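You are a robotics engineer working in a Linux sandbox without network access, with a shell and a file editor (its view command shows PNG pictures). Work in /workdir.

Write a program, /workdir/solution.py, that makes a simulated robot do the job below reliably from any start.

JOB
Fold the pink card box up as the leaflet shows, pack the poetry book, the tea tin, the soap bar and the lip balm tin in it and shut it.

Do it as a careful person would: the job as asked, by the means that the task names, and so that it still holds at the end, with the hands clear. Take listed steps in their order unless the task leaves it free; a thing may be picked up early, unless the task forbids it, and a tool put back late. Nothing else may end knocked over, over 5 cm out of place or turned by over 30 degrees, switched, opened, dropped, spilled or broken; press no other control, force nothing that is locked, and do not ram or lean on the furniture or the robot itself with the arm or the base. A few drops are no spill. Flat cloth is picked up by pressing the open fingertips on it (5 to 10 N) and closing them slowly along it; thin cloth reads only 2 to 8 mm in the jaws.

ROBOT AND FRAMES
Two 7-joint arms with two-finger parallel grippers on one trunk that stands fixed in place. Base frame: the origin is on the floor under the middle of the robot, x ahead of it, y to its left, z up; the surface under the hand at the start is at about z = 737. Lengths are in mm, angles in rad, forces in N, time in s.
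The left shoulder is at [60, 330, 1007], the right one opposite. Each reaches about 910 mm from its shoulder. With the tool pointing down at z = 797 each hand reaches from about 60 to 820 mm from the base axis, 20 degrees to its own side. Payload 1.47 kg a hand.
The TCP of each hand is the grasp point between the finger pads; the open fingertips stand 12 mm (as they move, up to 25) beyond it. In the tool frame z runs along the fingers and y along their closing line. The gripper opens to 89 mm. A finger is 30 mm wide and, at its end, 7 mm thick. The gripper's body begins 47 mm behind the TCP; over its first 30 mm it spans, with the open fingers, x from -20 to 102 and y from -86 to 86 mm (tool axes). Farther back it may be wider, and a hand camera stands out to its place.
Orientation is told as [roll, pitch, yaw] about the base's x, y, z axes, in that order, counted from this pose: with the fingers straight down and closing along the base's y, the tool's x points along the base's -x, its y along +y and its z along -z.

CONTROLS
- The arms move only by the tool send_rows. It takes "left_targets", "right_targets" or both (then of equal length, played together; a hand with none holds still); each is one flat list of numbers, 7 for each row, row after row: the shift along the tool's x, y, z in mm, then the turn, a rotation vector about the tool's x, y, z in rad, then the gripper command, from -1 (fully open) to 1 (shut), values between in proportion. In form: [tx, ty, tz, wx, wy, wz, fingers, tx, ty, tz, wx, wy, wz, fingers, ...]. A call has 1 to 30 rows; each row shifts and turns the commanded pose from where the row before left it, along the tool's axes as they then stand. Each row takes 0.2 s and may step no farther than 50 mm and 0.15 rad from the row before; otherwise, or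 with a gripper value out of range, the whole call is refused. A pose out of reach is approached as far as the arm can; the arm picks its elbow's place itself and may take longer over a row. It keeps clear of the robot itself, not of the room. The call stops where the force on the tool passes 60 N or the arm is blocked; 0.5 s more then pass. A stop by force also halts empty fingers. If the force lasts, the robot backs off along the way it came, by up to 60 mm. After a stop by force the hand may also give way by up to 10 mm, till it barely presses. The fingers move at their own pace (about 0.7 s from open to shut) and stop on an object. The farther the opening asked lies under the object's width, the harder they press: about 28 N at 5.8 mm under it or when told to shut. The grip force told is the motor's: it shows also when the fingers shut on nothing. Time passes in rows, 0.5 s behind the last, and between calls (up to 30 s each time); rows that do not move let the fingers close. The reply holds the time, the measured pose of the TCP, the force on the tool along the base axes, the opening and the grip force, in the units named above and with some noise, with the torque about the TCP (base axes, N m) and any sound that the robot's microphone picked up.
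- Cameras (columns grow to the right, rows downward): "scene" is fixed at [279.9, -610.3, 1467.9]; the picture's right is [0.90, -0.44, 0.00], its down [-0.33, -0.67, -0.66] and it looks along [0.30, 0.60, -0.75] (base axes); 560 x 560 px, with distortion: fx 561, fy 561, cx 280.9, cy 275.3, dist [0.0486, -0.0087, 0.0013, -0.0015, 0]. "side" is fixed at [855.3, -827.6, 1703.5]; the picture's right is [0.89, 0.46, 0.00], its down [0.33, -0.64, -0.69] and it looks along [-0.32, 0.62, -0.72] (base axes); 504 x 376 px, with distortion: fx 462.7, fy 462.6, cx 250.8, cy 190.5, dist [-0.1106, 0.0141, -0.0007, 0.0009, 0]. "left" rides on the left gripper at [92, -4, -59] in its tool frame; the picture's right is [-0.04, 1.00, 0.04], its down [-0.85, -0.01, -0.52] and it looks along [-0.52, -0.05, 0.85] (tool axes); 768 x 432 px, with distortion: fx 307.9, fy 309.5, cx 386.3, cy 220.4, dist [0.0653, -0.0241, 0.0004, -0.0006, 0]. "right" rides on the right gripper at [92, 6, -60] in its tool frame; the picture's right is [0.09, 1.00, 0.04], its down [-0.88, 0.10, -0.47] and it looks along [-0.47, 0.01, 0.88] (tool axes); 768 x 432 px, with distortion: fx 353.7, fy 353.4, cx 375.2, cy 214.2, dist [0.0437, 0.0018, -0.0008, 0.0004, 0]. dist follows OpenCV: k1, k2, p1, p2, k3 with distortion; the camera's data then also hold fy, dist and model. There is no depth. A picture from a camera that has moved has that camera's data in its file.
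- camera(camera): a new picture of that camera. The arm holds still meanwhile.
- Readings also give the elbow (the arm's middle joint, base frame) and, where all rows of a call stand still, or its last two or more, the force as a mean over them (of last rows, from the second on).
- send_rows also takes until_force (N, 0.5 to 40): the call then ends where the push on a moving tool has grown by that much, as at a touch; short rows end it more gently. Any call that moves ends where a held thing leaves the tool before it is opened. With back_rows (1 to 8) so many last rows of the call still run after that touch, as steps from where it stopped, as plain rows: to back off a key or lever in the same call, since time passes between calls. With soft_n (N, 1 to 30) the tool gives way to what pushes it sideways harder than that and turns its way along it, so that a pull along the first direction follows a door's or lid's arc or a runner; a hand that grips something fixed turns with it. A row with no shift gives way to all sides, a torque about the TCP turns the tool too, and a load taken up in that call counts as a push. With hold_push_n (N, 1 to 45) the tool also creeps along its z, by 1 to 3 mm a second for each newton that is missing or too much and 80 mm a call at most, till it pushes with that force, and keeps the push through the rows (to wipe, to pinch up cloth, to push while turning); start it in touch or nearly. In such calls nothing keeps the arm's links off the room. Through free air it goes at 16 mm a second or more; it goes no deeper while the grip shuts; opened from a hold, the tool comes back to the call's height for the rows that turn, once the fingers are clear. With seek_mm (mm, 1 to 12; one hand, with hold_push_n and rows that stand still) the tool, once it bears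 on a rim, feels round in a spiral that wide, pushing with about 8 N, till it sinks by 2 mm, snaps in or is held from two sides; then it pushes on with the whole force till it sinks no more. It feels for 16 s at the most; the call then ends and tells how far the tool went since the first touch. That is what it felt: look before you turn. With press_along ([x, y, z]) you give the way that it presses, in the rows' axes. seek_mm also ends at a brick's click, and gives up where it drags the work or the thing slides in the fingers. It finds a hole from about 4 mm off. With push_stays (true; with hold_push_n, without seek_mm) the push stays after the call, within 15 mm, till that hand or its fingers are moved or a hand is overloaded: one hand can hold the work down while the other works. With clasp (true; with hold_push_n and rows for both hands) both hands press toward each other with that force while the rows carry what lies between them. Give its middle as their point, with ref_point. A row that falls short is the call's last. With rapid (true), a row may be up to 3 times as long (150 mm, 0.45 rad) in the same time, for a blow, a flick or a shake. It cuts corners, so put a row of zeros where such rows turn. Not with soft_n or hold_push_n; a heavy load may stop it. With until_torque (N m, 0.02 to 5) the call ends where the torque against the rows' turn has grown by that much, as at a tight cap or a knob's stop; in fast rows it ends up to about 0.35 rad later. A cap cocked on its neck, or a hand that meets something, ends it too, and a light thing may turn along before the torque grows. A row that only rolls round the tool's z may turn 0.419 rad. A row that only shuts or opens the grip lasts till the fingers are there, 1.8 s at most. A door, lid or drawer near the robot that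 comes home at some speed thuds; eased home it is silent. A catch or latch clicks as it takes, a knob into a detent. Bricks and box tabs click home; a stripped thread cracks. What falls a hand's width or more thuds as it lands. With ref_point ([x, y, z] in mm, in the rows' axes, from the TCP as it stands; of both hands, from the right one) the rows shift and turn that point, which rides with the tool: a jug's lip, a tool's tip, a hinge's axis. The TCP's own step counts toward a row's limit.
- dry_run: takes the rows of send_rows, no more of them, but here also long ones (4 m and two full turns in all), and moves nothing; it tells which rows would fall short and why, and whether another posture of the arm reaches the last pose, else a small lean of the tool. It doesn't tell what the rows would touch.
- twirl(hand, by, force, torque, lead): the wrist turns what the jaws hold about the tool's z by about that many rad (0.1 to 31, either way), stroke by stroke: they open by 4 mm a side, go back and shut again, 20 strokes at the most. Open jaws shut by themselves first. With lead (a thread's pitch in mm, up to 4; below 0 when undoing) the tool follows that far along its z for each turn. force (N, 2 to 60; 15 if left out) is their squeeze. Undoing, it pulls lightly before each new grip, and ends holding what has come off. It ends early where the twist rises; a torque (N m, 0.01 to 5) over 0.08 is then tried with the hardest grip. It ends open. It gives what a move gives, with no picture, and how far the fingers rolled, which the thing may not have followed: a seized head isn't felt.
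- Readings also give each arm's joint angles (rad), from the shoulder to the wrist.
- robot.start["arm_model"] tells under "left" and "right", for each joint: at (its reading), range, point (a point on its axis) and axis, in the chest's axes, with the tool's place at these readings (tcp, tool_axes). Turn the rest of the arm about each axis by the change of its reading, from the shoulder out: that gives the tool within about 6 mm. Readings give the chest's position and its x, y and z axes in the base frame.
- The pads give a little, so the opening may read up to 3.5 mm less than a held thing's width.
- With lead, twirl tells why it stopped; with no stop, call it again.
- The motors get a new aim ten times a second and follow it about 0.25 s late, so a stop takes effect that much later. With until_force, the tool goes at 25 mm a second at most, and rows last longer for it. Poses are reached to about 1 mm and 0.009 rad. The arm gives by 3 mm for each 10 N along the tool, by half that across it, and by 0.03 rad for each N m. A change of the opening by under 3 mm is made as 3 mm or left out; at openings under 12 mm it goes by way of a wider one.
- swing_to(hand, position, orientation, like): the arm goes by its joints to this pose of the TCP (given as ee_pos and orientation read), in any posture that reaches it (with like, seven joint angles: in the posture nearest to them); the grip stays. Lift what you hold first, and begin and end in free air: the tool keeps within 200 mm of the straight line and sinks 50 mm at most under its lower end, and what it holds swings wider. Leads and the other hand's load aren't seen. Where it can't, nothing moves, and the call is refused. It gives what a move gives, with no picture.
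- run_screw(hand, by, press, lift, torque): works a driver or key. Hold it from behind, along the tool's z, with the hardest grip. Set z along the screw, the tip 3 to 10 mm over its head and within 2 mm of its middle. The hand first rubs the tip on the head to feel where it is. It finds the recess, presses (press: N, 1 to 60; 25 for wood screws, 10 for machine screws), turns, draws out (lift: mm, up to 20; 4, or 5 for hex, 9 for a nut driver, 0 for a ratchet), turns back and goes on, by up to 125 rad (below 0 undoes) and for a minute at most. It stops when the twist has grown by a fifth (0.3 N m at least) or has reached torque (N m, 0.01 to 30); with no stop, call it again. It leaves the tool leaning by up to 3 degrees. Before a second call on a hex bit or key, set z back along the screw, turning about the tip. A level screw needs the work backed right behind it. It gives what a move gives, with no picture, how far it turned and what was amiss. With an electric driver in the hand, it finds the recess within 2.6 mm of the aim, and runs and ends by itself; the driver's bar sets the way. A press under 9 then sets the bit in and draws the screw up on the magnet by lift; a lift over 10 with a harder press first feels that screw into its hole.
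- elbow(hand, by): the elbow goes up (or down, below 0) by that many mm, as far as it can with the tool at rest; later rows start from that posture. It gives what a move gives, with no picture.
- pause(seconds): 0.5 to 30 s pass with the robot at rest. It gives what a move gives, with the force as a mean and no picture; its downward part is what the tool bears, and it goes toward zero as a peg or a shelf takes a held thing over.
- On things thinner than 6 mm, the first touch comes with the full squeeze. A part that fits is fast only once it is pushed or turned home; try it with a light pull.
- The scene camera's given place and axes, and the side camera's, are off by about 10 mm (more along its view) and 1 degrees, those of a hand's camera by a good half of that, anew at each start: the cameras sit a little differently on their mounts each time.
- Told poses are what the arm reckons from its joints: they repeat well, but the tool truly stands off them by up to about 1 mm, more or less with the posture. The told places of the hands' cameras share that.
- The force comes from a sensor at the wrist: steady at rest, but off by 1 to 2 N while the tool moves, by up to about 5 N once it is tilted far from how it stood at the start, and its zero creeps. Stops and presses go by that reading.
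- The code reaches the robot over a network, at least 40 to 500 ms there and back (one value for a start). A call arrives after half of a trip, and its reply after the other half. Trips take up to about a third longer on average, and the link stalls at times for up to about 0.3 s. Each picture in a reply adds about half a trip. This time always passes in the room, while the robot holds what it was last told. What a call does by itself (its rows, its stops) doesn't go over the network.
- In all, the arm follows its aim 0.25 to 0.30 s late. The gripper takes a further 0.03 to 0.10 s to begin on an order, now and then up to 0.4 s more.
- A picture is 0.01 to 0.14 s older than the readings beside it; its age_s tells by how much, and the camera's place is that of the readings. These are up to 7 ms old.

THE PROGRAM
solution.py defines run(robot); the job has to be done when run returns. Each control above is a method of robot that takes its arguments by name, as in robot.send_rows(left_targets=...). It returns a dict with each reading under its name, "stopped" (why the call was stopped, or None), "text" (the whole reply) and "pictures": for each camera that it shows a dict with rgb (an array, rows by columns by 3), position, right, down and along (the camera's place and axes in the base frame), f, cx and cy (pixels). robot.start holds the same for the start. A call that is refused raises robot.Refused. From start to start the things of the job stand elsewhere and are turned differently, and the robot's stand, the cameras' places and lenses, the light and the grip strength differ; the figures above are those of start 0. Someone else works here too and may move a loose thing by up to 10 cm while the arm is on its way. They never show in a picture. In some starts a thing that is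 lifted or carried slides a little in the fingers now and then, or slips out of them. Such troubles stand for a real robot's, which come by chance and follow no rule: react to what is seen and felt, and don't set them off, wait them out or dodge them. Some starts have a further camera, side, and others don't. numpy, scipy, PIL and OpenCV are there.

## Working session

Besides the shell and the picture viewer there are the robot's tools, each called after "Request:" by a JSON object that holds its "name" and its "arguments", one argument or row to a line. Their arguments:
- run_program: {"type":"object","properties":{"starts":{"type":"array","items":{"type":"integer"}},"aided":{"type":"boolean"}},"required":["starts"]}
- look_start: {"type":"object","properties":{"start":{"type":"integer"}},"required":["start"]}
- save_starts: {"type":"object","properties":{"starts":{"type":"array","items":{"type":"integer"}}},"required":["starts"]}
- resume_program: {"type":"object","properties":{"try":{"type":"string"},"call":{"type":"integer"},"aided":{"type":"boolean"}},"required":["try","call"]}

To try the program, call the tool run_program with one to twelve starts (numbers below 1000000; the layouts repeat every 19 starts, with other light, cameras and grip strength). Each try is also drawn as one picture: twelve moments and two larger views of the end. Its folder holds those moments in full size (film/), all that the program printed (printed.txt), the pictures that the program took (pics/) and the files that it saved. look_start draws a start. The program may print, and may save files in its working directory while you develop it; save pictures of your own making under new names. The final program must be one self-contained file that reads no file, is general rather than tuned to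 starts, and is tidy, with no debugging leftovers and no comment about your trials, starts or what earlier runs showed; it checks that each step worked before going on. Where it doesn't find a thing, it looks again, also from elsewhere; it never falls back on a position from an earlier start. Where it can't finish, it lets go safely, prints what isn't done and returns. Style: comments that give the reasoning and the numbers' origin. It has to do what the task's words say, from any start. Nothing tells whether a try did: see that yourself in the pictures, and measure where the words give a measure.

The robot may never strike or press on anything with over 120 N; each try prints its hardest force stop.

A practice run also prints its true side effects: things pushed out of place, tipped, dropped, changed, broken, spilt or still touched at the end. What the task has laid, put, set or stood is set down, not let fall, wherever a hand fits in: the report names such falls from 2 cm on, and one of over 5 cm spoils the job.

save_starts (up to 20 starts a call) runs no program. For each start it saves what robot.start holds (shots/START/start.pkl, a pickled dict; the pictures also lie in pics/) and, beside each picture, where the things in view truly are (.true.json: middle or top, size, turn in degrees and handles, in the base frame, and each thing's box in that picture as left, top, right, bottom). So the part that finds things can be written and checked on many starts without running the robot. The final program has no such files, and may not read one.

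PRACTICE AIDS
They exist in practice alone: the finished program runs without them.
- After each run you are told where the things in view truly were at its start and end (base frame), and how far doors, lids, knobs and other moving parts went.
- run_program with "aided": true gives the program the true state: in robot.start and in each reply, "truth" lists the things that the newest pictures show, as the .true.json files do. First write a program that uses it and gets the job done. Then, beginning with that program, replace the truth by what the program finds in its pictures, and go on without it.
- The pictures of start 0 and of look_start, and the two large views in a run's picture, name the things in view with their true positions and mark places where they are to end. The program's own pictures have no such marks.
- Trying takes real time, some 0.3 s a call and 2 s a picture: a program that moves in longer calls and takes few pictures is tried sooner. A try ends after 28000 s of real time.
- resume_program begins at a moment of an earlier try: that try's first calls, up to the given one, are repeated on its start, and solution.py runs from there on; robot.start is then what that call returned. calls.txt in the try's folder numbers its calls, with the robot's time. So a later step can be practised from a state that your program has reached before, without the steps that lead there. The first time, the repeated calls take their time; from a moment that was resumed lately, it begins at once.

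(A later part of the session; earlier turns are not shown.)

```bash
cd /workdir && for s in 1058 1059 1062; do echo "=== $s"; awk '/MARK.*fold the front wall/{f=1} f{print}' runs/051_start$s/log.txt | cut -c1-260 | head -60; done; cat dev/dbg.py 2>/dev/null | head -120; ls dev
```

```text
=== 1058
=== 1059
=== 1062
import pickle
np.set_printoptions(precision=1,suppress=True,linewidth=200)
class Dbg:
    def __init__(s): s.f=open('log.txt','w'); s.n=0; s.T={}; s.all={}; s.t=0
    def log(s,*a): print(*a,file=s.f,flush=True)
    def note(s,r):
        s.T={t['name'].replace('pink card box ',''):t for t in r.get('truth',[])}; s.all.update(s.T); s.t=r.get('time',s.t)
    def wrap(s,robot):
        d=s
        class W:
            start=robot.start; Refused=robot.Refused
            def __getattr__(w,name):
                def f(**k):
                    r=getattr(robot,name)(**k); d.n+=1; d.note(r)
                    if name not in('camera','dry_run'):
                        ex=[l for l in r['text'].split('\n') if not l.startswith(('left_','right_','time','chest','left joints','right joints','stops so far'))]
                        if ex and 'changed by as much' not in ex[0]: d.log(f'  [{d.n}] TEXT',' | '.join(ex)[:260])
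                    return r
                return f
        s.note(robot.start); s.r=W(); return s.r
    def frame(s,z=None):
        t=s.all['pink card box']; a=t['yaw']
        if 'left side' in s.T and 'right side' in s.T:
            a=bearing(np.subtract(s.T['right side']['pivot'],s.T['left side']['pivot']))
        c=np.array(t['centre'][:2]); v=unit(a+90)
        if t['tilt']>10: c=c-v*54.2*(1-cosd(t['tilt']))
        return Frame([*c,z if z else t['foot_top_z'][0]],a)
    def show(s,job,tag,*hs):
        o=f'[{s.n}] {tag}'; b=job.box; A=job.arms
        for h in hs: o+=f" {h[0]} tip{b.local(A.tip(h))} F{A.force(h)@b.axes} w{A.reply[h+'_width']}"
        o+=' '+' '.join(f"{''.join(x[0] for x in n.split()).upper()}={t['now']:.0f}" for n,t in sorted(s.T.items()) if 'now' in t and abs(t['now'])>2.5 and abs(t['now']-getattr(s,'prev',{}).get(n,0))>1.5)
        s.prev={**getattr(s,'prev',{}),**{n:t['now'] for n,t in s.T.items() if 'now' in t and abs(t['now']-getattr(s,'prev',{}).get(n,0))>1.5}}
        if 'pink card box' in s.T:
            t=s.T['pink card box']; o+=f" box{b.local(t['centre'])} {t['yaw']:.0f} {t['tilt']}"
        s.log(' '.join(o.split()))
    def elbow(s,A,h,aside):
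        s.log(f"  [{s.n}] elbow {h} {(A.reply[h+'_elbow']-SHOULDER[h])[:2]@aside:.0f} z{A.reply[h+'_elbow'][2]:.0f} j{np.array(A.reply[h+'_joint angles'])} {s.t:.1f}")
    def state(s):
        s.log('STATE',' '.join(f"{''.join(x[0] for x in n.split()).upper()}={t['now']:.0f}" for n,t in sorted(s.all.items()) if 'now' in t))
    def pic(s,c,name=None):
        r=s.r.camera(camera=c)
        if name:
            pickle.dump(r,open(name+'.pkl','wb')); cv2.imwrite(name+'.png',r['pictures'][c]['rgb'][...,::-1])
        return r
    def keep(s,bench,views,**k):
        s.k=getattr(s,'k',0)+1
        pickle.dump(dict(pics=[v.picture for v in views],cams=[vars(v.camera) for v in views],box=vars(bench.box),bends=bench.bends,truth=dict(s.all),now=list(s.T),**k),open(f'v{s.k:02d}.pkl','wb')); return f'v{s.k:02d}'
    def seen(s,bench,views,share,box=None,bends=None):
        tag='seen' if box is None else 'POOR'; box=box or bench.box; bends=bench.bends if bends is None else bends
        o=f'[{s.n}] {tag} {s.keep(bench,views)} {share:.2f}'
        if 'pink card box' in s.all:
            t=s.frame(box.origin[2]); o+=f' err{t.local(box.origin)[:2]} {wrap(box.yaw-t.yaw):.1f}'
            for n,a in bends.items():
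                k={'flap':'lid flap','left wing':'left lid wing','right wing':'right lid wing'}.get(n,n); tilt=s.all['pink card box']['tilt']
                true=tilt if n=='tray' else s.all.get(k,{'now':999})['now']-(tilt if n=='back wall' else 0)
                if abs(a-true)>5: o+=f' {n}={a:.0f}/{true:.0f}'
        else:
            o+=f' {box.origin[:2]} {box.yaw:.1f} '+' '.join(f"{''.join(x[0] for x in n.split()).upper()}={a:.0f}" for n,a in bends.items() if abs(a-getattr(s,'pb',{}).get(n,0))>4); s.pb=bends
        s.log(' '.join(o.split()))
    def gift(s,bench,views,name,g,h=0):
        if isinstance(g,str): g=find_gift(views,name,bench.table.origin[2]+h)
        o=f'[{s.n}] gift {name} h{h} {s.keep(bench,views,name=name,h=h)} '
        if g: o+=f"{bench.box.local([*g.middle,0])[:2]} {wrap(g.yaw-bench.box.yaw-90,180):.0f} {g.size}"
        if name in s.all: t=s.all[name]; o+=f" true{bench.box.local(t['centre'])} {wrap(t['yaw']-bench.box.yaw,180):.0f} {t['size'][1::-1]} {t['tilt']}"
        s.log(' '.join(o.split()))
    def mark(s,bench,what):
        s.log(f'== [{s.n}] {s.t:.0f}s {what}')
        pickle.dump(dict(cams={h:vars(c) for h,c in bench.cameras.items()},box=vars(bench.box),bends=bench.bends,gifts={n:tuple(g) for n,g in bench.gifts.items()},top=np.packbits(bench.top),clutter=np.packbits(bench.clutter),pins={h:(tuple(p),f) for h,(p,f) in bench.pins.items()},aim={h:tuple(p) for h,p in bench.arms.aim.items()},model=bench.arms.model,what=what,taken=bench.taken,lead=getattr(s,'lead',None)),open(f'm{s.n}.pkl','wb'))
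dbg=Dbg()
dbg.model={'left': {'at': [1.59663, -0.67265, -1.14162, 2.12703, -0.61505, 1.37706, -2.45009], 'range': [[-3.05433, 3.05433], [-2.02458, 2.05949], [-3.05433, 3.05433], [-0.05236, 3.15905], [-3.05433, 3.05433], [-1.65806, 3.10669], [-3.05433, 3.05433]], 'point': [[60.0, 330.0, 0.0], [60.0, 330.0, 0.0], [64.7, 512.5, 229.2], [112.0, 494.2, 242.8], [408.9, 306.8, 238.8], [408.9, 306.8, 238.8], [467.5, 258.4, 141.8]], 'axis': [[0.0, 0.0, -1.0], [0.9997, -0.0257, 0.0], [-0.016, -0.6229, -0.7821], [0.4343, 0.7002, -0.5666], [-0.7564, 0.6251, 0.1928], [0.637, 0.7709, -0.0006], [0.0005, 0.0003, 1.0]], 'slides': [False, False, False, False, False, False, False], 'tcp': [467.4, 258.3, -8.0], 'tool_axes': [[-1.0, -0.001, 0.0005], [-0.001, 1.0, -0.0003], [-0.0005, -0.0003, -1.0]]}, 'right': {'at': [1.76592, -0.62797, -1.33204, 2.06787, -0.63338, 1.30551, -2.46371], 'range': [[-3.05433, 3.05433], [-2.02458, 2.05949], [-3.05433, 3.05433], [-0.05236, 3.15905], [-3.05433, 3.05433], [-1.65806, 3.10669], [-3.05433, 3.05433]], 'point': [[60.0, -330.0, 0.0], [60.0, -330.0, 0.0], [93.4, -498.9, 237.1], [141.5, -479.1, 244.4], [440.3, -297.1, 214.3], [440.3, -297.1, 214.3], [499.3, -249.5, 117.2]], 'axis': [[0.0, 0.0, 1.0], [-0.981, -0.1939, 0.0], [0.1139, -0.5763, 0.8092], [-0.3845, 0.7255, 0.5708], [0.7509, 0.6055, -0.2638], [-0.6278, 0.7784, 0.0], [-0.0013, -0.0011, -1.0]], 'slides': [False, False, False, False, False, False, False], 'tcp': [499.1, -249.6, -32.6], 'tool_axes': [[-1.0, -0.0007, 0.0013], [-0.0007, 1.0, -0.0011], [-0.0013, -0.0011, -1.0]]}}
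40_fold_v1.py
build.sh
dbg.py
e1.py
e2.py
e3.py
e4.py
e5.py
e_spring.py
ed.py
last.sh
leaf0.png
lib0.py
mkresume.py
none.py
off.py
p1.py
resume.py
scenes0.png
scenes1.png
scenes2.png
steps.py
sum.py
t_cal.py
t_follow.py
t_gifts.py
t_map.py
t_plan.py
t_tint.py
t_view.py
util.py
v041
v1.png
v2.png
```

```bash
cd /workdir && for s in 1058 1059 1062; do echo "=== $s"; awk '/^==.*fold the .* ears/{f=1} f{print}' runs/051_start$s/log.txt | grep -v elbow | cut -c1-230 | head -48; done
```

```text
=== 1058
== [121] 250s fold the right ears in
[127] press l tip[-41.7 11.8 7. ] F[ 1.7 2. 24.5] w0.0 RS=89 box[ 0.7 -0.6 1.8] -86 0
[128] seen v16 1.00 err[-0.2 -0.9] -0.2 left back ear=-22/-32
[132] ear r tip[ 69.9 -15.4 10.6] F[-0.5 -0.4 0.5] w0.0 RBE=-26 RFE=152 RS=84 box[0.2 0.9 1.8] -86 0
[135] seen v17 0.96 err[-0.9 -1. ] 0.2 left back ear=-22/-32
[139] ear r tip[71.4 21.2 11.5] F[-0.4 0. 0.7] w0.0 RBE=152 RFE=86 box[-0.1 1. 1.8] -86 0
  fly miss {'right': 1.6}
[144] seen v18 0.96 err[ 0.3 -1.2] 0.2 left back ear=-22/-31
[145] seen v19 0.96 err[ 0.2 -1.1] 0.2 left back ear=-22/-31
== [145] 303s fold the left ears in
[151] press r tip[42.2 12.4 6.7] F[-0.8 -0.3 27. ] w0.0 RBE=87 box[-0.2 1.1 1.8] -86 0
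[152] seen v20 0.96 err[ 1.4 -0.6] -0.1 left back ear=-22/-31
[156] ear l tip[-70.4 -16.6 11.6] F[ 0.4 -0.8 -0.4] w0.0 LFE=153 LS=86 box[-1.5 0.6 1.8] -86 0
[159] seen v21 0.93 err[ 1.8 -0.7] 0.2 left back ear=-22/-31 left side=92/85
[163] ear l tip[-71.5 20.6 11.3] F[0.1 0.7 0.2] w0.0 LBE=151 LFE=87 box[-1.8 0.7 1.8] -86 0
[166] seen v22 0.97 err[ 1.7 -0.5] 0.1 left side=92/86
[167] seen v23 0.97 err[ 1.5 -0.6] 0.1 left side=92/86
== [167] 355s fold the front wall up
  fly miss {'left': 1.6}
[172] in l tip[ 18.2 -127.8 0.1] F[-0.1 -9.6 1.4] w33.6 LBE=86 box[-1.5 0.6 1.8] -86 0
   off -1.5
  [173] TEXT stopped in row 4 (left hand): the held thing left the tool; the commanded pose is now the measured one
[175] lifted l tip[ 18.2 -112.1 38.7] F[ -3.2 -10.9 4.5] w34.0 IW=15 WT=35 box[-1.4 0.1 1.8] -86 0
[181] step4 l tip[-18. -18.3 79.6] F[-0.9 -1.9 2.2] w32.0 FW=84 IW=8 LFE=89 RFE=88 WT=39 box[-1.4 0.1 1.8] -86 0
[184] seen v24 0.97 err[ 1.1 -0.3] -0.1 left side=92/86
== [184] 393s roll the inner wall in
  fly miss {'left': 1.7}
[190] rolled l tip[-21.1 -26.2 18.8] F[0.5 6.5 8.6] w0.0 FW=88 IW=61 LS=90 RS=90 WT=97 box[-1.1 0.3 1.8] -86 0
[192] press l tip[-22.4 -19.5 5.5] F[ 1.6 3.7 17.1] w0.0 box[-1.1 0.3 1.8] -86 0
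[197] pinch r tip[ 58.4 -46.5 8.7] F[-3.4 8.5 0.2] w24.4 IW=65 WT=94 box[-1.3 -2.7 1.8] -87 0
[198] ROCKED r tip[ 58.6 -48.4 10.3] F[-0.6 2.8 3. ] w23.2 IW=68 WT=92 box[-0.4 -3.7 1.8] -87 0
[199] ROCKED r tip[ 58.7 -49.9 12.8] F[0.8 0. 9.6] w20.8 IW=74 WT=88 box[-0.4 -3.7 1.8] -87 0
[200] ROCKED r tip[ 58.6 -50.4 13.1] F[ 0.5 -2. 10.6] w20.0 IW=79 WT=84 box[-0.4 -3.7 1.8] -87 0
[201] ROCKED r tip[ 58.5 -50.6 12.5] F[ 0.6 -3.4 10.8] w19.2 IW=84 WT=82 box[-0.4 -3.7 1.8] -87 0
TROUBLE the inner wall does not lie against the front wall
[208] seen v25 0.99 err[-0.2 -1.2] -0.3
WRONG ['front wall', 'wall top', 'inner wall']
[212] press r tip[41.8 12. 6.6] F[-0.7 -1.3 28.1] w0.0 FW=51 IW=47 LFE=87 RFE=87 WT=57 box[0.2 1.2 1.8] -86 0
[213] seen v26 0.97 err[ 1.5 -1.2] -0.6
  [215] TEXT left hand out of reach, approached as far as the arm can: row 1
[218] rolled l tip[-23.4 -33.7 11.3] F[0.2 1.2 1.3] w0.0 FW=40 IW=49 WT=59 box[-1.5 1.2 1.8] -86 0
[220] press l tip[-22.7 -22.4 5.5] F[-3.1 0.2 24.1] w0.0 box[-1.5 1.2 1.8] -86 0
[225] pinch r tip[ 60.7 -51. 10.3] F[-0.2 2.6 3.1] w30.4 FW=33 IW=55 RFE=83 WT=69 box[-1.5 1.2 1.8] -86 0
[226] ROCKED r tip[ 60.5 -51.4 10.1] F[0. 0.8 3.3] w30.4 box[-1.5 1.2 1.8] -86 0
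[227] ROCKED r tip[ 60.1 -51.8 10. ] F[0.2 0.8 3.7] w30.0 IW=57 WT=68 box[-1.5 1.2 1.8] -86 0
[228] ROCKED r tip[ 60.1 -52.2 9.8] F[-0.1 0.6 4. ] w30.0 FW=32 box[-1.5 1.2 1.8] -86 0
[229] ROCKED r tip[ 59.9 -51.3 9.7] F[-1. 0.7 3.2] w30.0 box[-1.5 1.2 1.8] -86 0
  [230] TEXT stopped in row 3 (right hand): the held thing left the tool; the commanded pose is now the measured one
=== 1059
== [81] 176s fold the right ears in
[87] press l tip[-42.4 11.4 6.4] F[-0.2 -0.8 26. ] w0.0 RS=89 box[0.4 1.2 1.8] -89 0
[88] seen v09 0.94 err[-0.2 -1. ] -0.1 left back ear=-21/-32
[92] ear r tip[ 70.4 -16.7 10.1] F[-0.2 -0.3 -0.4] w0.0 RBE=-27 RFE=152 RS=85 box[0.2 1. 1.8] -89 0
[95] seen v10 0.93 err[-0.6 -1. ] -0.0 left back ear=-21/-32
[99] ear r tip[72.2 19.8 10.1] F[ 0.3 -0.6 0.2] w0.0 RBE=159 RFE=87 box[-2.4 3. 1.8] -87 0
  fly miss {'right': 2.0}
[104] seen v11 0.94 err[-1. -0.8] 0.2 left back ear=-21/-32
[108] ear r tip[71.3 20.2 11.3] F[ 0.6 -0.7 0. ] w0.0 RBE=151 box[1. 0.8 1.8] -87 0
  fly miss {'right': 1.9}
[113] seen v12 0.93 err[-0.8 -1.1] 0.1 left back ear=-21/-32
[114] seen v13 0.93 err[-0.8 -1.1] 0.1 left back ear=-21/-32
== [114] 251s fold the left ears in
[120] press r tip[42.8 10.9 6.8] F[-1.6 -1.3 26.9] w0.0 RBE=91 box[0.8 1.1 1.8] -87 0
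[121] seen v14 0.96 err[ 0.9 -0.8] 0.2 left back ear=-22/-32
[125] ear l tip[-70.2 -15.8 10.9] F[ 0.2 -0.6 0.2] w0.0 LFE=152 LS=85 box[-0.9 0.8 1.8] -87 0
[128] seen v15 0.96 err[ 1.5 -1. ] 0.3 left back ear=-23/-32 left side=91/85
[132] ear l tip[-72.2 20.6 10.5] F[ 0.3 -0.1 0.2] w0.0 LBE=152 LFE=87 box[-1.5 1. 1.8] -87 0
[135] seen v16 0.98 err[ 1.4 -1. ] 0.3 left side=91/86
[136] seen v17 0.98 err[ 1.6 -0.8] 0.3 left side=91/86
== [136] 303s fold the front wall up
[139] in l tip[ 20.9 -127.7 3.1] F[-1.4 -8. 9.8] w33.6 LBE=87 box[-1.6 0.8 1.8] -87 0
   off -1.6
[140] lifted l tip[ 19.1 -107.4 36.2] F[-0.2 -0.3 0.1] w32.0 WT=8 box[-1.6 -0.8 1.8] -87 0
[143] in l tip[ 20. -128. 3.] F[ -0.7 -13. 9.7] w34.4 box[-1.6 -0.8 1.8] -87 0
   off -0.9
[144] lifted l tip[ 18.3 -109.7 34.4] F[ 0.3 -6.1 1. ] w33.2 FW=14 IW=12 WT=27 box[-1.6 -1.7 1.8] -87 0
[150] step4 l tip[-18.3 -19.9 76.9] F[-0.3 -4.2 1.1] w32.8 FW=91 IW=8 LFE=90 RFE=92 WT=24 box[-1.4 1.3 1.8] -88 0
[153] seen v18 0.99 err[ 0.5 -0.7] 0.2 left side=91/86
== [153] 346s roll the inner wall in
  fly miss {'left': 1.6}
[159] rolled l tip[-19.8 -26.2 17.4] F[0.2 5.4 8.4] w0.0 FW=88 IW=59 LS=90 RFE=90 RS=90 WT=98 box[-0.5 0.7 1.8] -88 0
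[161] press l tip[-21.1 -19.6 5.1] F[ 0.8 2.1 19.4] w0.0 box[-0.5 0.7 1.8] -88 0
[166] pinch r tip[ 60.7 -49. 9.4] F[-1.4 3.5 -1.2] w21.6 IW=77 WT=86 box[ 0.4 -2.3 1.8] -89 0
[167] ROCKED r tip[ 61. -50.1 10.9] F[0.3 1.5 2.6] w19.2 IW=84 WT=81 box[ 0.4 -2.3 1.8] -89 0
[168] ROCKED r tip[ 60.9 -50.9 11.3] F[0.7 0.4 4.7] w18.0 IW=89 WT=78 box[ 0.4 -2.3 1.8] -89 0
[169] ROCKED r tip[ 60.6 -51.9 10.3] F[ 0.1 -0.5 3.2] w15.6 IW=98 WT=73 box[-0.6 -2.3 1.8] -89 0
[170] ROCKED r tip[ 60.6 -52.2 9.6] F[-1. -2.3 3.7] w14.4 IW=102 WT=71 box[-0.6 -2.3 1.8] -89 0
TROUBLE the inner wall does not lie against the front wall
  [176] TEXT left hand out of reach, approached as far as the arm can: row 1
[178] seen v19 1.00 err[1.4 0.1] 0.1 wall top=91/72 inner wall=88/101
== [178] 399s fold the back wall up
TWISTED left [-1.888, 0.316, 2.302, 2.29, -0.267, 1.077, 2.173]
  fly miss {'right': 2.2}
  [183] TEXT left hand out of reach, approached as far as the arm can: row 1
  fly miss {'left': 1.5}
TWISTED now left [0.096, -0.536, -0.003, 2.231, 0.002, 1.445, 0.087]
[190] press r tip[ 50. 158.2 4.9] F[-1.5 -0.1 27.2] w0.0 box[-1.4 -0.1 1.8] -89 0
=== 1062
== [87] 189s fold the right ears in
[93] press l tip[-42.2 13.3 6.1] F[ 2. 0.6 24.9] w0.0 RS=89 box[0.8 0.8 0.3] -87 0
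[94] seen v12 0.99 err[-1.1 -0.4] -0.1
[98] ear r tip[ 69.2 -16.5 10.8] F[-0.8 -0.1 0.4] w0.0 RBE=-25 RFE=150 RS=85 box[1.1 0.4 0.3] -87 0
[101] seen v13 0.95 err[-1.5 -0.1] -0.3
  fly miss {'right': 1.5}
[107] ear r tip[71.9 21.9 11.4] F[-0.2 0. -0.3] w0.0 RBE=149 RFE=86 box[1.5 0.1 0.3] -87 0
  fly miss {'right': 1.6}
[112] seen v14 0.95 err[-1.5 0.2] -0.2
[113] seen v15 0.95 err[-1.4 0.3] -0.3
== [113] 246s fold the left ears in
[119] press r tip[43. 9.8 5.5] F[-0.1 -0.8 24. ] w0.0 RBE=85 box[ 1.3 -1.3 0.3] -87 0
[120] seen v16 1.00 err[-0.1 0.8] -0.4
[124] ear l tip[-70.2 -15.1 10.3] F[ 1.3 -0.6 -0.3] w0.0 LFE=154 LS=84 box[0.1 0.2 0.3] -87 0
[127] seen v17 1.00 err[-0.1 0.2] -0.5
[131] ear l tip[-71.8 22.1 10.5] F[ 1.4 -0.5 -0.1] w0.0 LBE=151 LFE=88 box[ 0.1 -0.2 0.3] -87 0
  fly miss {'left': 1.8}
[136] seen v18 1.00 err[-0.1 -0.1] -0.5
[137] seen v19 1.00 err[-0.1 -0.1] -0.5
== [137] 301s fold the front wall up
[140] in l tip[ 18.3 -128.1 1.2] F[ 0.8 -8.9 -0.3] w33.6 LBE=86 box[0.1 0.1 0.3] -87 0
   off -1.3
[141] lifted l tip[ 18.2 -111.3 38.9] F[-0.1 -9.6 4.2] w33.6 IW=15 WT=40 box[ 0.1 -1.2 0.3] -87 0
[147] step4 l tip[-19.1 -18.5 79.3] F[ 1.5 -2.2 1.4] w31.9 FW=88 IW=7 LFE=89 RFE=89 WT=31 box[ 0.1 -1.2 0.3] -88 0
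  fly miss {'left': 2.8}
[152] seen v20 0.95 err[0.6 1.5] 0.1
== [152] 335s roll the inner wall in
[156] rolled l tip[-19.8 -26.2 18.2] F[1.3 6.1 9.2] w0.0 IW=95 LS=86 WT=61 box[-0.6 -1.5 0.3] -88 0
[158] press l tip[-22.1 -20.3 4.1] F[ 0.4 2.8 17.6] w0.0 IW=99 RS=87 WT=59 box[-0.6 -1.5 0.3] -88 0
  fly miss {'right': 1.9}
[165] pinch r tip[ 58.8 -51.9 8.5] F[ 0.5 -0.8 0.4] w9.1 FW=90 IW=118 WT=62 box[-0.6 -1.5 0.3] -88 0
[170] press r tip[ 59. -49.3 49.2] F[-1.2 2.7 25.2] w0.0 FW=88 IW=92 LS=88 WT=66 box[-0.7 -2.5 0.3] -88 0
  [175] TEXT left hand out of reach, approached as far as the arm can: row 1
[177] seen v21 0.98 err[-2. -1.4] -0.2 wall top=55/37 inner wall=50/65
WRONG ['front wall', 'wall top', 'inner wall']
TWISTED left [-2.531, 0.225, 2.913, 2.299, -0.056, 1.068, 2.025]
  [180] TEXT left hand out of reach, approached as far as the arm can: row 1
TWISTED now left [0.075, -0.532, 0.016, 2.227, 0.014, 1.45, 0.087]
  fly miss {'left': 1.6}
[187] press r tip[42.4 10.5 5.4] F[-0.2 -1.5 22.8] w0.0 FW=52 IW=65 LFE=88 RFE=86 RS=88 WT=37 box[2. 1.4 0.3] -87 0
[188] seen v22 0.97 err[-0.8 -0.1] 0.1 wall top=53/37 inner wall=49/65
  [190] TEXT left hand out of reach, approached as far as the arm can: row 1
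[193] rolled l tip[-21.2 -34.1 12. ] F[ 0.7 -0.4 0.3] w0.0 FW=45 box[0.8 0.1 0.3] -87 0
[195] press l tip[-21.4 -23.1 4.1] F[ 0.2 1.2 18. ] w0.0 FW=43 IW=70 box[0.8 0.1 0.3] -87 0
[200] pinch r tip[ 60.2 -49.5 11.4] F[0.3 3.1 3.1] w33.6 FW=39 IW=78 LFE=86 WT=47 box[-0.1 1.1 0.3] -86 0
[201] ROCKED r tip[ 59.8 -51.2 11.5] F[0.1 0.5 5.4] w33.6 FW=37 RFE=84 box[-0.1 1.1 0.3] -86 0
[202] ROCKED r tip[ 59.7 -51.5 11.2] F[0.2 0.8 5.4] w33.6 IW=81 WT=45 box[-0.1 1.1 0.3] -86 0
[203] ROCKED r tip[ 59.8 -51.7 10.7] F[-0.8 0.4 4. ] w33.6 box[-0.1 1.1 0.3] -86 0
```

```bash
cd /workdir && for d in runs/04[248]_* runs/051_*; do echo "$d"; grep -E "rolled|pinch|ROCKED" $d/log.txt | head -3 | cut -c1-200; done
```

```text
runs/042_start1008
[187] rolled r tip[ 19.7 -25.5 18.3] F[ 0.4 7.2 10.5] w0.0 FW=90 IW=56 LFE=92 LS=91 RFE=92 RS=91 WT=99 box[ 0.9 -0.6 1.5] -93 0
[194] pinch l tip[-59.9 -53.1 9.7] F[-1.2 -3.2 4.5] w9.7 IW=108 WT=72 box[ 1.1 -2.6 1.5] -94 0
runs/042_start1029
[175] rolled l tip[-20.7 -27.1 17.2] F[1.5 6.2 6.6] w0.0 FW=90 IW=56 LFE=92 LS=91 RS=90 WT=98 box[-2. -2.6 1.2] -85 0
[182] pinch r tip[ 58.8 -52.5 8.3] F[ 0.7 -3. -1.2] w9.4 FW=90 IW=109 WT=72 box[-1.9 -1.6 1.2] -84 0
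runs/042_start1038
[179] rolled l tip[-19.6 -25.7 17.6] F[-0.1 5.7 8. ] w0.0 FW=88 IW=58 LS=90 RFE=90 RS=90 WT=97 box[0.4 0.1 1.6] -82 0
[186] pinch r tip[ 59.7 -48.5 8.4] F[-2.8 4.6 -0.4] w19.2 IW=86 WT=80 box[ 0.3 -0.9 1.6] -83 0
[208] rolled l tip[-21.9 -33.5 12.3] F[-0.3 0.3 0.3] w0.0 FW=43 box[0.8 0.8 1.6] -82 0
runs/042_start1040
[127] rolled l tip[-20.4 -29. 16.3] F[0.8 4.9 7.5] w0.0 FW=91 IW=53 LFE=93 LS=92 RFE=93 RS=92 WT=99 box[-1.4 -4.9 1.1] -89 0
[134] pinch r tip[ 59.6 -53.8 8.1] F[ 1.3 -3.5 -0.2] w9.6 FW=90 IW=108 WT=72 box[-2.4 -4.9 1.1] -89 0
runs/044_start1045
[166] rolled r tip[ 18.9 -28.7 16.5] F[-0.6 5.2 7.1] w0.0 FW=90 IW=56 LFE=90 LS=90 RFE=92 RS=91 WT=98 box[ 1.1 -3.5 2. ] -110 0
[175] pinch l tip[-58.6 -53.1 8.4] F[-0.3 -3.7 0.1] w9.6 FW=90 IW=109 WT=72 box[ 1.1 -3.5 2. ] -110 0
runs/044_start1046
[220] rolled r tip[ 19.8 -25.7 17.9] F[0.3 5.7 8.6] w0.0 FW=91 IW=53 LFE=92 LS=91 RFE=92 RS=91 WT=99 box[ 0.2 -1.5 1.5] -93 0
[229] pinch l tip[-60.1 -52.9 8.7] F[-0.4 -2.1 -0.5] w9.7 IW=109 LFE=90 RFE=90 WT=71 box[ 0.2 -2.5 1.5] -93 0
runs/044_start1047
[135] rolled l tip[-20. -26.8 17. ] F[0.3 5. 8.6] w0.0 FW=91 IW=56 LFE=92 LS=91 RFE=92 RS=91 WT=99 box[-0.3 -2.8 1.1] -83 0
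[142] pinch r tip[ 60.4 -52.8 8.5] F[-0.9 -3.1 -0.3] w9.6 IW=108 RS=88 WT=72 box[-1.3 -2.7 1.1] -83 0
runs/044_start1048
[193] rolled r tip[ 20.5 -25.6 17.2] F[-0.4 5.4 9.4] w0.0 FW=90 IW=56 LFE=90 LS=90 RFE=92 RS=91 WT=98 box[-0.4 -0.7 0.9] -106 0
[200] pinch l tip[-59.7 -51.8 8.5] F[0.3 1.4 2.2] w15.6 IW=98 WT=73 box[-0.5 -3.9 0.9] -106 0
[201] ROCKED l tip[-59.7 -52.8 8.6] F[-0.4 -2.6 4.1] w13.6 IW=104 WT=70 box[-0.5 -3.9 0.9] -106 0
runs/044_start1049
[181] rolled l tip[-19.9 -26.1 16.4] F[0.3 4.7 7.2] w0.0 FW=91 IW=55 LFE=92 LS=91 RFE=92 RS=91 WT=99 box[ 0.4 -2.5 0.8] -87 0
[190] pinch r tip[ 59.1 -53.7 7.7] F[ 0.7 -4.3 -0.2] w9.7 IW=109 WT=72 box[ 0.4 -3.5 0.8] -87 0
runs/044_start1050
[155] rolled l tip[-20.8 -24.6 18.1] F[0.1 6.2 9.5] w0.0 FW=90 IW=56 RFE=92 RS=91 WT=99 box[0.1 1.3 1.7] -84 0
[162] pinch r tip[ 60. -52.9 9.3] F[-1.5 -2.1 0.1] w9.2 IW=109 WT=71 box[-0.2 -1.7 1.7] -84 0
runs/048_start1051
[178] rolled l tip[-20.8 -27. 16.9] F[1.7 4.6 6.2] w0.0 FW=88 IW=62 LFE=90 LS=90 RFE=90 RS=90 WT=95 box[-0.2 -1.6 1.5] -89 0
[185] pinch r tip[ 59.7 -53.7 7.7] F[-1.3 -2.3 0.3] w11.2 IW=108 WT=70 box[ 0.8 -3.6 1.5] -89 0
runs/048_start1052
runs/048_start1053
[299] rolled l tip[-20.6 -25.8 16.1] F[-0. 3.7 5.9] w0.0 FW=88 IW=67 LFE=90 LS=89 RS=89 WT=90 box[-0.5 -0.9 1.1] -86 0
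[306] pinch r tip[ 58.6 -53.2 8.3] F[-1.3 -2. 4.4] w9.1 FW=90 IW=109 WT=71 box[-0.5 -1.9 1.1] -86 0
runs/048_start1054
[170] rolled l tip[-19.7 -26.4 18.7] F[0.8 7.3 9. ] w0.0 FW=91 IW=55 LFE=92 LS=91 RS=92 WT=99 box[ 1.3 -1.4 3.3] -92 0
[179] pinch r tip[ 59.7 -52.9 9.5] F[ 1.6 -2.2 3.8] w9.2 IW=106 RFE=90 WT=74 box[ 0.4 -2.4 3.3] -92 0
runs/048_start1055
[206] rolled r tip[ 20.5 -26.1 17.8] F[-0.5 6.4 9.3] w0.0 FW=91 IW=55 LFE=92 LS=91 RFE=92 RS=91 WT=99 box[0.6 0.3 1.4] -89 0
[213] pinch l tip[-59.9 -52.9 8.1] F[ 0.5 -1.1 0.2] w9.3 IW=108 WT=72 box[ 0.5 -1.7 1.4] -89 0
runs/048_start1056
[149] rolled l tip[-21.2 -28.2 16.5] F[0.7 5.9 5.7] w0.0 FW=88 IW=64 LFE=90 LS=90 RS=90 WT=95 box[ 0.6 -2.1 1.7] -88 0
[156] pinch r tip[ 59.6 -50.6 8.5] F[-2.8 1.6 0.3] w17.2 IW=93 WT=76 box[-0.4 -3. 1.7] -88 0
[157] ROCKED r tip[ 59.8 -53.3 8.9] F[-1.9 -2.8 0.5] w9.6 IW=109 WT=71 box[-0.4 -3. 1.7] -87 0
runs/048_start1057
[194] rolled l tip[-19.7 -26.6 16.4] F[-1.2 4.9 7.4] w0.0 FW=88 IW=60 LFE=90 LS=90 RFE=90 RS=90 WT=97 box[ 0.3 -0.8 1.3] -82 0
[201] pinch r tip[ 59. -52.5 10. ] F[-0.8 -0.4 2.9] w9.2 IW=108 WT=72 box[ 0.2 -1.8 1.3] -82 0
runs/051_start1058
[190] rolled l tip[-21.1 -26.2 18.8] F[0.5 6.5 8.6] w0.0 FW=88 IW=61 LS=90 RS=90 WT=97 box[-1.1 0.3 1.8] -86 0
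[197] pinch r tip[ 58.4 -46.5 8.7] F[-3.4 8.5 0.2] w24.4 IW=65 WT=94 box[-1.3 -2.7 1.8] -87 0
[198] ROCKED r tip[ 58.6 -48.4 10.3] F[-0.6 2.8 3. ] w23.2 IW=68 WT=92 box[-0.4 -3.7 1.8] -87 0
runs/051_start1059
[159] rolled l tip[-19.8 -26.2 17.4] F[0.2 5.4 8.4] w0.0 FW=88 IW=59 LS=90 RFE=90 RS=90 WT=98 box[-0.5 0.7 1.8] -88 0
[166] pinch r tip[ 60.7 -49. 9.4] F[-1.4 3.5 -1.2] w21.6 IW=77 WT=86 box[ 0.4 -2.3 1.8] -89 0
[167] ROCKED r tip[ 61. -50.1 10.9] F[0.3 1.5 2.6] w19.2 IW=84 WT=81 box[ 0.4 -2.3 1.8] -89 0
runs/051_start1060
[166] rolled l tip[-20.3 -25.4 18.4] F[0.4 8. 8.8] w0.0 FW=90 IW=56 LFE=92 LS=91 RFE=92 RS=91 WT=99 box[ 0.7 -0.2 1.3] -87 0
[175] pinch r tip[ 59.8 -54.3 8.8] F[-0.1 -3.2 -0.5] w9.7 IW=109 WT=72 box[-0.5 -4.2 1.3] -87 0
runs/051_start1061
[139] rolled r tip[ 19.9 -26.4 17.4] F[-0.9 6.6 8.2] w0.0 FW=88 IW=65 LFE=90 LS=90 RS=90 WT=94 box[1.8 0.5 0.7] -93 0
[146] pinch l tip[-59. -52. 9.2] F[-0.2 -0.3 3.2] w14.0 IW=102 WT=72 box[ 1. -2.5 0.7] -92 0
[147] ROCKED l tip[-58.8 -53.6 9.2] F[ 0.6 -2.5 1.1] w10.4 IW=109 WT=70 box[ 1. -2.5 0.7] -92 0
runs/051_start1062
[156] rolled l tip[-19.8 -26.2 18.2] F[1.3 6.1 9.2] w0.0 IW=95 LS=86 WT=61 box[-0.6 -1.5 0.3] -88 0
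[165] pinch r tip[ 58.8 -51.9 8.5] F[ 0.5 -0.8 0.4] w9.1 FW=90 IW=118 WT=62 box[-0.6 -1.5 0.3] -88 0
[193] rolled l tip[-21.2 -34.1 12. ] F[ 0.7 -0.4 0.3] w0.0 FW=45 box[0.8 0.1 0.3] -87 0
runs/051_start1063
[211] rolled l tip[-19.8 -26.5 17.1] F[1. 5.5 7.9] w0.0 FW=88 IW=60 LFE=90 LS=90 RFE=90 RS=90 WT=97 box[0.4 0.1 1.9] -84 0
[218] pinch r tip[ 58.9 -49.6 8. ] F[-2.5 3.2 -0.1] w19.6 IW=86 WT=80 box[ 0.1 -2.9 1.9] -84 0
[219] ROCKED r tip[ 59.1 -52.3 9. ] F[-1.8 -2.8 1.8] w14.3 IW=101 WT=72 box[ 0.1 -2.9 1.9] -85 0
```

```bash
cd /workdir && ls runs/051_start1058 | head -20; sed -n 188,203p runs/051_start1058/calls.txt | cut -c1-250; grep -c click runs/04[248]_*/log.txt runs/051_*/log.txt; grep -h -B2 -A2 click runs/051_start1060/log.txt runs/051_start1063/log.txt runs/044_start1048/log.txt| cut -c1-220; cat dev/resume.py dev/mkresume.py dev/build.sh
```

```text
calls.txt
film
film.png
log.txt
m103.pkl
m121.pkl
m145.pkl
m167.pkl
m184.pkl
m85.pkl
pics
printed.txt
solution.py
v01.pkl
v02.pkl
v03.pkl
v04.pkl
v05.pkl
v06.pkl
v07.pkl
188 399.4 s send_rows
189 403.9 s send_rows
190 409.7 s send_rows
191 410.7 s send_rows
192 412.7 s send_rows
193 414.1 s send_rows
194 415.4 s send_rows
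195 418.7 s send_rows
196 420.3 s send_rows
197 423.9 s send_rows
198 426.1 s send_rows
199 429.1 s send_rows
200 432.5 s send_rows
201 435.9 s send_rows
202 437.4 s send_rows
203 438.8 s send_rows
runs/042_start1008/log.txt:1
runs/042_start1029/log.txt:1
runs/042_start1038/log.txt:0
runs/042_start1040/log.txt:1
runs/044_start1045/log.txt:1
runs/044_start1046/log.txt:1
runs/044_start1047/log.txt:1
runs/044_start1048/log.txt:1
runs/044_start1049/log.txt:1
runs/044_start1050/log.txt:1
runs/048_start1051/log.txt:1
runs/048_start1052/log.txt:0
runs/048_start1053/log.txt:1
runs/048_start1054/log.txt:1
runs/048_start1055/log.txt:1
runs/048_start1056/log.txt:1
runs/048_start1057/log.txt:1
runs/051_start1058/log.txt:0
runs/051_start1059/log.txt:0
runs/051_start1060/log.txt:1
runs/051_start1061/log.txt:1
runs/051_start1062/log.txt:0
runs/051_start1063/log.txt:1
  fly miss {'right': 1.6}
[175] pinch r tip[ 59.8 -54.3 8.8] F[-0.1 -3.2 -0.5] w9.7 IW=109 WT=72 box[-0.5 -4.2 1.3] -87 0
  [180] TEXT heard: click, click
[180] press r tip[ 60.1 -50.3 47.9] F[-2.4 1.6 23.9] w0.0 IW=84 WT=95 box[-0.5 -4.2 1.3] -87 0
  fly miss {'left': 1.7}
--
[219] ROCKED r tip[ 59.1 -52.3 9. ] F[-1.8 -2.8 1.8] w14.3 IW=101 WT=72 box[ 0.1 -2.9 1.9] -85 0
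[220] ROCKED r tip[ 59.4 -54.3 8.9] F[-1.3 -4.5 3.5] w9.4 FW=90 IW=109 box[ 0.1 -2.9 1.9] -84 0
  [225] TEXT heard: click, click
[225] press r tip[ 60.3 -48.5 48.5] F[-2.1 4.4 22.9] w0.0 IW=92 WT=87 box[ 0.1 -2.9 1.9] -84 0
[231] seen v30 1.00 err[-0.4 0.1] 0.4
--
[201] ROCKED l tip[-59.7 -52.8 8.6] F[-0.4 -2.6 4.1] w13.6 IW=104 WT=70 box[-0.5 -3.9 0.9] -106 0
[202] ROCKED l tip[-59.9 -53.3 8.3] F[ 0. -1.6 0.9] w9.7 WT=76 box[-0.5 -3.9 0.9] -106 0
  [207] TEXT heard: click, click
[207] press l tip[-60.1 -50.1 48.5] F[ 2. 3.3 25.8] w0.0 IW=87 WT=92 box[-0.8 -2.9 0.9] -106 0
  fly miss {'right': 1.6}

def restore(robot):
    import base64,zlib
    m=pickle.loads(zlib.decompress(base64.b64decode("eJztnW10E1Uax1PSUopiV11ZZFeGunJEBFTA18Nyo0UG6cIBlCoiC2mbNoWSQpLaVoSJClQkH0BGlBdRF9lVd89RtgIq5SRwzh5RkZUFVxFco4KCiJRdXyoi2XlJ0szM89zcq+2eUub5QCdz/3Pnd5/7f5JJcieEsh9zvuLQYp7cP5xd6p4VkLWtKk95UE7sCwTlcE9fzazZ9YOnlVb7PYNn1VQFK91+v7teDp87ze8prfYFgv6a0qC8XA7naEo5nOsr0yXL5SLHQrkwq0RukCfK/YuyiroslL154ZyyYP1sj3pIl/Jh8uKH9VZnOGu4PG7cuDFxJbR/ihxBuWRxYTcNc868rbLyMJzj8fur/bK3m/cctXdvj2TfXZUHFyg93tDao7cn1N/VO+bOLc07cDpy1fq99z/x/ClyV+DjUd1fzHGRL8Y0X/ztlshqx1NLd295mpQUH/CHBjRG1PPWhHP8lRVeLTXeHOvZ1ZFdpLLGRv3O0XV+k3qMtzdMWaAwHFww5+ZwbW+XdJ/4yK7b3iBPrjz23omJr5KRV7z2Ya+HZpIdm5qm1hzcSXIf3zem/O7NOkNN2FlSXafNTtdqBafSB+TBqZ+h1907a1dOubbeVe3os77rapfr5SdCkQlTG1xaFp317lpZjBa/UTzgzSffDWe76zwBqK8i5yKtt9G/GJF9Yel9cuQPl49afc/p48SRiMTjSLI9sTtk+puIZpLIZYnHV6Yb7jzVcH3L/dW+YF+PW5nYruGugVJ3lbK5XDl1YbeLnxmz1hGd5JIXKVDhHpq8xF06U1ePViVveftMeX9DUpKnSQKVZZ5Ec++KAWW3TyhONOdr85h+Rk10Sd2ChVuH3JkQnaeLTOcZUhYcusWV7Ki7rkk70arX1+57NC/ZR3f9FLXuqqpE+xsDHyn7ck6Ss5va0jdYPTvROmPHit0r16R6r/T5PP70o1cW7PSMcSTbs4Nqiekt3u8L+jVvep8YuGorfRWJ9p5Tl//wl5o7DflJa775vNf3NNalOi6vcieRCk73OzTjprHJA7V0pBE1jdt449KyUXqzMqsVleVBdVbDTm1UZjuNDUzSa7TmmvSqvx+q+lsCkxx22GGHHXbYYYcdZ0FE2aX5HFoSY9fGm5mluRxaId7CrJXYtVnx+ClWbS6HVojHT7NqJeWqlVHqjLNr81VtiE1LOLSqNB5lkjo5tBpuPMak1XAZzRNn1+q4bObJ59BKupbFPFm6lMk8uRxaIaFlMY/Erk3ispgnl0ObwmUwTwo3s3mccXZtfqs2o3kIh7ZVmtE8Tg5tGm5Go6XhZjRPnF2bjpvJPAKHVjJoQzRpVpxdm2vURtlx6eaR2LUmXKp5cjm0JlyqeUy4NPM44+zafLOWYh7CoTVLKeax4FK0FlyKeSy4FPNYpagWwEXNI3BoJUCLmMfsR5rW7EctEKNBuJh5IFxEC+Ii5gFxkX5BXCQPoBSeY2iC44gnAT+iuKSj4sIzAePCzoERYhy4IUgrcOBK7LiwH2Fc2I9nHS7cLYiLTDCIC/sR9jmBtRy4YFkiuGBZnmG4AgeuxI6L+BHERfzYiXFjkBaWgmWJTDBYlogfwbIkNq4DnWAQV+DAldhxET+2Fy7ocwQX8jmGG2XHBcuSBxfpFsJF/AjiIn4EcYmN68AnGMIVEG0I0EqwFPI55keoLDHc2JmPSzhwE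SmEi/kRwsX82Ilxo+y4UFliEwyVpYBoobKU2HExP55luIQDF0MAcDE/QriYH3lwIZ9jCDEO3BA7LlSW7YSLTTCEK3DgSuy4qB/PLlyCaQFcTAr4HPUjUJaYH6GytHHVQCcYwBU4cCV2XNSPHQE3xI4LlCWKC5QlwbQxqxaTArioHwFc1I82LoKLTjCAK3DgSpjW6nPUj4DPUVygLFFcoCw7AC7hwEW7teKifgRwUT92YlzA52i3Vp/jExyzaAVUG7JoJXZc3I9nFS7hwEWlVlzcj1Zc3I88uFF2XKvPcVxrWeK41rJsJ1x8gq24AgeuxI6L+/GswiUcuDhCzCzF/WgtS9yP1rLEca1l2Xlx8Qm24gocuBI7LsWPHQDX4nMKrsXnFNwoO661LHGpBZfiRwsu7kcrLrFxOXEFDlwJ14ZMUoofLT6n+NFSlhTcmI1r4/4U3Cg7rqUsKVrrtQiutV6L4GMz49Lq3SLl+giS62sinu/GuZZbwcTIOleQAlvUDT1Vg7gIMiYFkHnWf9PWlZvLI0bRmsUhmtaYjEz3L6SLM96skyam4prEdFyDmOmmMJ77kBJ1HWPS6tMdYtQqRmK+h02pQPZ7+eywww477LDDDjvssMMOO+ywww477LDDjjMytF8Hzi2tqgkGPcCvLOs/4bpY/3lW5k9aWz95DjFo8zk+aSUcn7TauGrYuFrYuGrYuFrYuGrYuFrYuGrYuFqYcaV4xkjiUpaXJCOFK2TWtnAg/BRcBm1rdjNrWzi0MQ5tiF2bZoaM2hYObYxDG2LXpns3kzbdu4QdN6M2xK41lFoGbQuHNsahDbFrjc8MdG0LhzbGoU3h5j4QyqBNK7WnMmlTuLnaYVRtClfS1glRtUlcp76siaZN4RL9FDRtS2u32hIomjbW2m08U34TuFlJHIo2iZubxGHAFeJ6GigrXg24mYaWzK66naHbJG5iaBJFmsJVh3aKtkI4DVdVNdNykIZL1OPoL20pM6igIYGqbUkbWjwDQix9aLR8mXCb6VlI4aoPooQJ18mBm99OuBI7roMDVyVtYcRVSUOMuPmqHxlxBRWHDVdJw2lq8cQNlzjNrSVxWqLhOtTDhNTZIG0KN0vdTCkcuRGrOoXrVLrNSuvhasGiTeE6W9KuImMO4EnC+KqWb+iBYLiO9FZ9tej1GG7KPa17zRChdKnTuNekhXFPmehpuFHjQxruKeNDEFefiZasqIkewtVmonWNJBVXMEJJNFxiWN1rXuUdMmpPpj8yIZje/IwwnwXHNYYZIUbRmos/RNGaEGjv1cwINFwzAg3XNBE0XLPNabgCB64ZgYJrKXcKrhmBhmvuloJrQaDgWl4IKLiEA9espWXXzEvBpT+R0cdG/ZzBxNtWuBzZFdiza7mUw3GtV304rmTRorjWbnFcYtHiuBYpjgtcz6K4VgQUF7gsQXGBqygU15pcFBdAQHEFDlyrFMWFLs4wXMKOC90OheFC71cwXAABw4UQMFzoKhnDldhxwZvCEFwIAcOFEBBc8OIbwRXYccGRIbjgWxAEFxoZggu/rYBxQQQEF0SAceGb/mBc+F05jCtw4ILdwrhwxmBc+H3jz8eV2HF5ssuDSzhwwW5/fnbbywwSO25H8K6N20FwYZ/DuPDQYFxwaAguODT7ZYKCK3DgEnZcHjO0V3Z5cCV23DPMux0Bl7DjwsaBcUHjtMEF5BmGK3DgSuy4PJfnP/t/Guu4uOBMILiEHRc0DoILGqdz4IIzgeAKHLgSOy5onM6By/PGHTQOgkvYcUHjdA5ccCYQXNA4CK7AgSvZuA4+M0AIneOZob28C5YlgsvzCSRhxwWHdvbhChy4EjtuJ35msHF5cXm8y/PdBOTztvgqBdIiuGDKEFxIi36vRthxoanAcKH0YriA9v/+rSWQMgyX50tWIGVt8p0wkDIU15oyHNdaxDiuNb0oLpBeFJfr/2u3pJeynoED15peHDfDsjdDcKxnsKYXx7WmF8flWtxiTi8F15IyCq5FS8HlWelkTllbLcwyp4yCa3ZZW+FyZNdiMgquwIErtQ8uz9IhHjOY09BWZuBZVGhKL3VhlklLw6WvMDWFxI5r0tLvVzNqqbgmLRXXpKXiGrUZbq8zaOm4RkvScY1aOq7heS8DrsG+GXAFDlxDGtoO16DNgKsHG64WHfFeS0rYuFrYuGrYuFrYuGrYuFrYuGrYuFrYuGrYuFrYuGrYuFrYuGrYuFrYuGrYuFrYuGrYuFrYuGp0BFzt51mzZ1f6AvI8Oex0V85S/vb3Oi0/1FrkVB4ULC7sNVSNdUGX9tdZn/i71KX2BBxV5FykHTc65Pv7o0tHzCBvLutxwYn4cdIv+vWG9+6YHhlRPPAc9XHo6wd7D7puRmTFzhvv2Vg9nbgHbfj12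JLppGzv8W/GlEyP/P7ogjXfxY9H1PMUORpkbz+ccfCKYuHjm+pdvfZ8t3Z6YHy059z9zx75cUlGxvA17vU9jy8k2yZ/+EqDwrRjjX/PR9d3H558fK/eHvnVoQvH7d5Z0LTlyEvvPfZawfC/LXl8e+PJ7k1ZWk6bNUbRVTxwpxJvN8g14ZxZ1WWeKjW14ewqT3lQ2+riDspT5f4i+Xbn5OBnU74QI59eNXLZFQ8vFSNHvHl7H+t1pehyDBMKBtUOESMfrJ574vBn3UTyfX75+vENWWLUOWnRyInE6wnn+N2+Co/aldpbtFu13okrseHR9jqGFMe3XfSR0mP9uwfXPXS5B9dGXtj1Vf7wxkOiK+/Wpqx1vqto2pMNlV8OPOhR9n4Quq187jREq1DOrq70BZOUrnG6/0RX8Gl9I+lID0vzLcnm+ftWKrFKdPmGa8nWm2+fnNg7b3xCN3um5lO9+d4+5Wooe+sTumAje3P9c4k+Z/wpoZvl0tE84Wx3XWUgOcYkcutGpDltEOT48wOunjTELZLta2pXzRy/wThGsjH7gWqH94AY+fjDx7+9csZhMfLFzPEv/Wduo978abBpxvzv94vk0Ger9g4c/pQY2Rc9euxk4Wl9Xj7ff+k7h6bfojTf/t2ufT0bRDLvl5827bl7kX50am9Kd9dytcOTevP4krH/PPH8KTFSsW3r+vPXxESSJPeEuwaqKss82igX6+EJO4Ols2U9O89q86BkZ1MiO5PO1WcmnBesrq6a5q7zpDKUzIdIAq5xzz63bVLqzDpGam9Kl+DRx5ikTO5tza9HKTl/ZYVXKzTvZq2zY19ddm2lb7IY2fvBq99MbnxHjOwmV3TfMlLxueP6l/84dE2+GNl0yZ9falz2qFKSnzzo2hwaplTZyurnBjfs8Xhf7dj15d1urqwovbKQ5vM1pw8Vo/V3JWw+Ry8mvXlU8ujagK5z+e9JK7zAAX32o6XrEs3BgrSjMzTXLkg0TxmYMFHVb/XC83jfQouKpBdV5IheBCL55Mf/brr1mbeMw4vsmHB0YZ9XJoqRd+b3v+ycOqdIvppw8a7cabP15oN5Xf7t2L1ZJIffXvvQwX4vKlX4jxfUTd2PhytuuGReZLRIDl5L7j+2zCtGtv3wedWSwhWJo737l/x1Tg9Ft/6+uqpLleaheonrzb2v++TobwoHiRFXsrpSdvXuTasm779M2UhMiWviHj0b3vfN9ZPqmyQ2jGdM1U/y1BmBamrC2bVe5QUqfG7AWxPsG/R6+iplL4dzgu6ZHp/sHe0tKOxWt37rxmHb73DJi5SXUvWVzV0me501g/8HziHE2A==")))
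    dbg.model=m['model']; dbg.lead=m['lead']; b=Bench(robot)
    for h,c in m['cams'].items(): b.cameras[h]=Camera.__new__(Camera); b.cameras[h].__dict__.update(c)
    b.box=Frame(m['box']['origin'],m['box']['yaw']); b.table=Frame([0,0,b.box.origin[2]],0); b.bends=m['bends']; b.taken=m['taken']
    b.gifts={n:Gift(*g) for n,g in m['gifts'].items()}
    b.top,b.clutter=(np.unpackbits(m[k])[:GRID[...,0].size].reshape(GRID.shape[:2])>0 for k in('top','clutter'))
    b.pins={h:(Pose(*p),f) for h,(p,f) in m['pins'].items()}; b.arms.aim={h:Pose(*p) for h,p in m['aim'].items()}
    return b,m
def run(robot):
    bench,m=restore(dbg.wrap(robot)); on=False; only=[]
    try:
        for what,step,*a in steps(m['lead']):
            on=on or what==m['what']
            if on and (not only or any(w in what for w in only)):
                dbg.mark(bench,what); step(bench,*a)
    except Unfinished as e: print('Not done:',e)
    dbg.state()
"""mkresume.py m-file [step words...] -> dev/resume.py (runs the steps from that mark on; only those containing one of the words, if given)"""
import sys,base64
b=base64.b64encode(__import__('zlib').compress(open(sys.argv[1],'rb').read())).decode()
open('/workdir/dev/resume.py','w').write(f'''
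def restore(robot):
    import base64,zlib
    m=pickle.loads(zlib.decompress(base64.b64decode("{b}")))
    dbg.model=m['model']; dbg.lead=m['lead']; b=Bench(robot)
    for h,c in m['cams'].items(): b.cameras[h]=Camera.__new__(Camera); b.cameras[h].__dict__.update(c)
    b.box=Frame(m['box']['origin'],m['box']['yaw']); b.table=Frame([0,0,b.box.origin[2]],0); b.bends=m['bends']; b.taken=m['taken']
    b.gifts={{n:Gift(*g) for n,g in m['gifts'].items()}}
    b.top,b.clutter=(np.unpackbits(m[k])[:GRID[...,0].size].reshape(GRID.shape[:2])>0 for k in('top','clutter'))
    b.pins={{h:(Pose(*p),f) for h,(p,f) in m['pins'].items()}}; b.arms.aim={{h:Pose(*p) for h,p in m['aim'].items()}}
    return b,m
def run(robot):
    bench,m=restore(dbg.wrap(robot)); on=False; only={sys.argv[2:]!r}
    try:
        for what,step,*a in steps(m['lead']):
            on=on or what==m['what']
            if on and (not only or any(w in what for w in only)):
                dbg.mark(bench,what); step(bench,*a)
    except Unfinished as e: print('Not done:',e)
    dbg.state()
''')
#!/bin/bash
# usage: build.sh [experiment file]   (no argument: final, debug lines stripped)
cd /workdir
if [ -z "$1" ]; then cat src/*.py | grep -v '#D$' > solution.py
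else cat src/*.py dev/dbg.py "$@" > solution.py; fi
python -c "import ast;ast.parse(open('/workdir/solution.py').read())"
```

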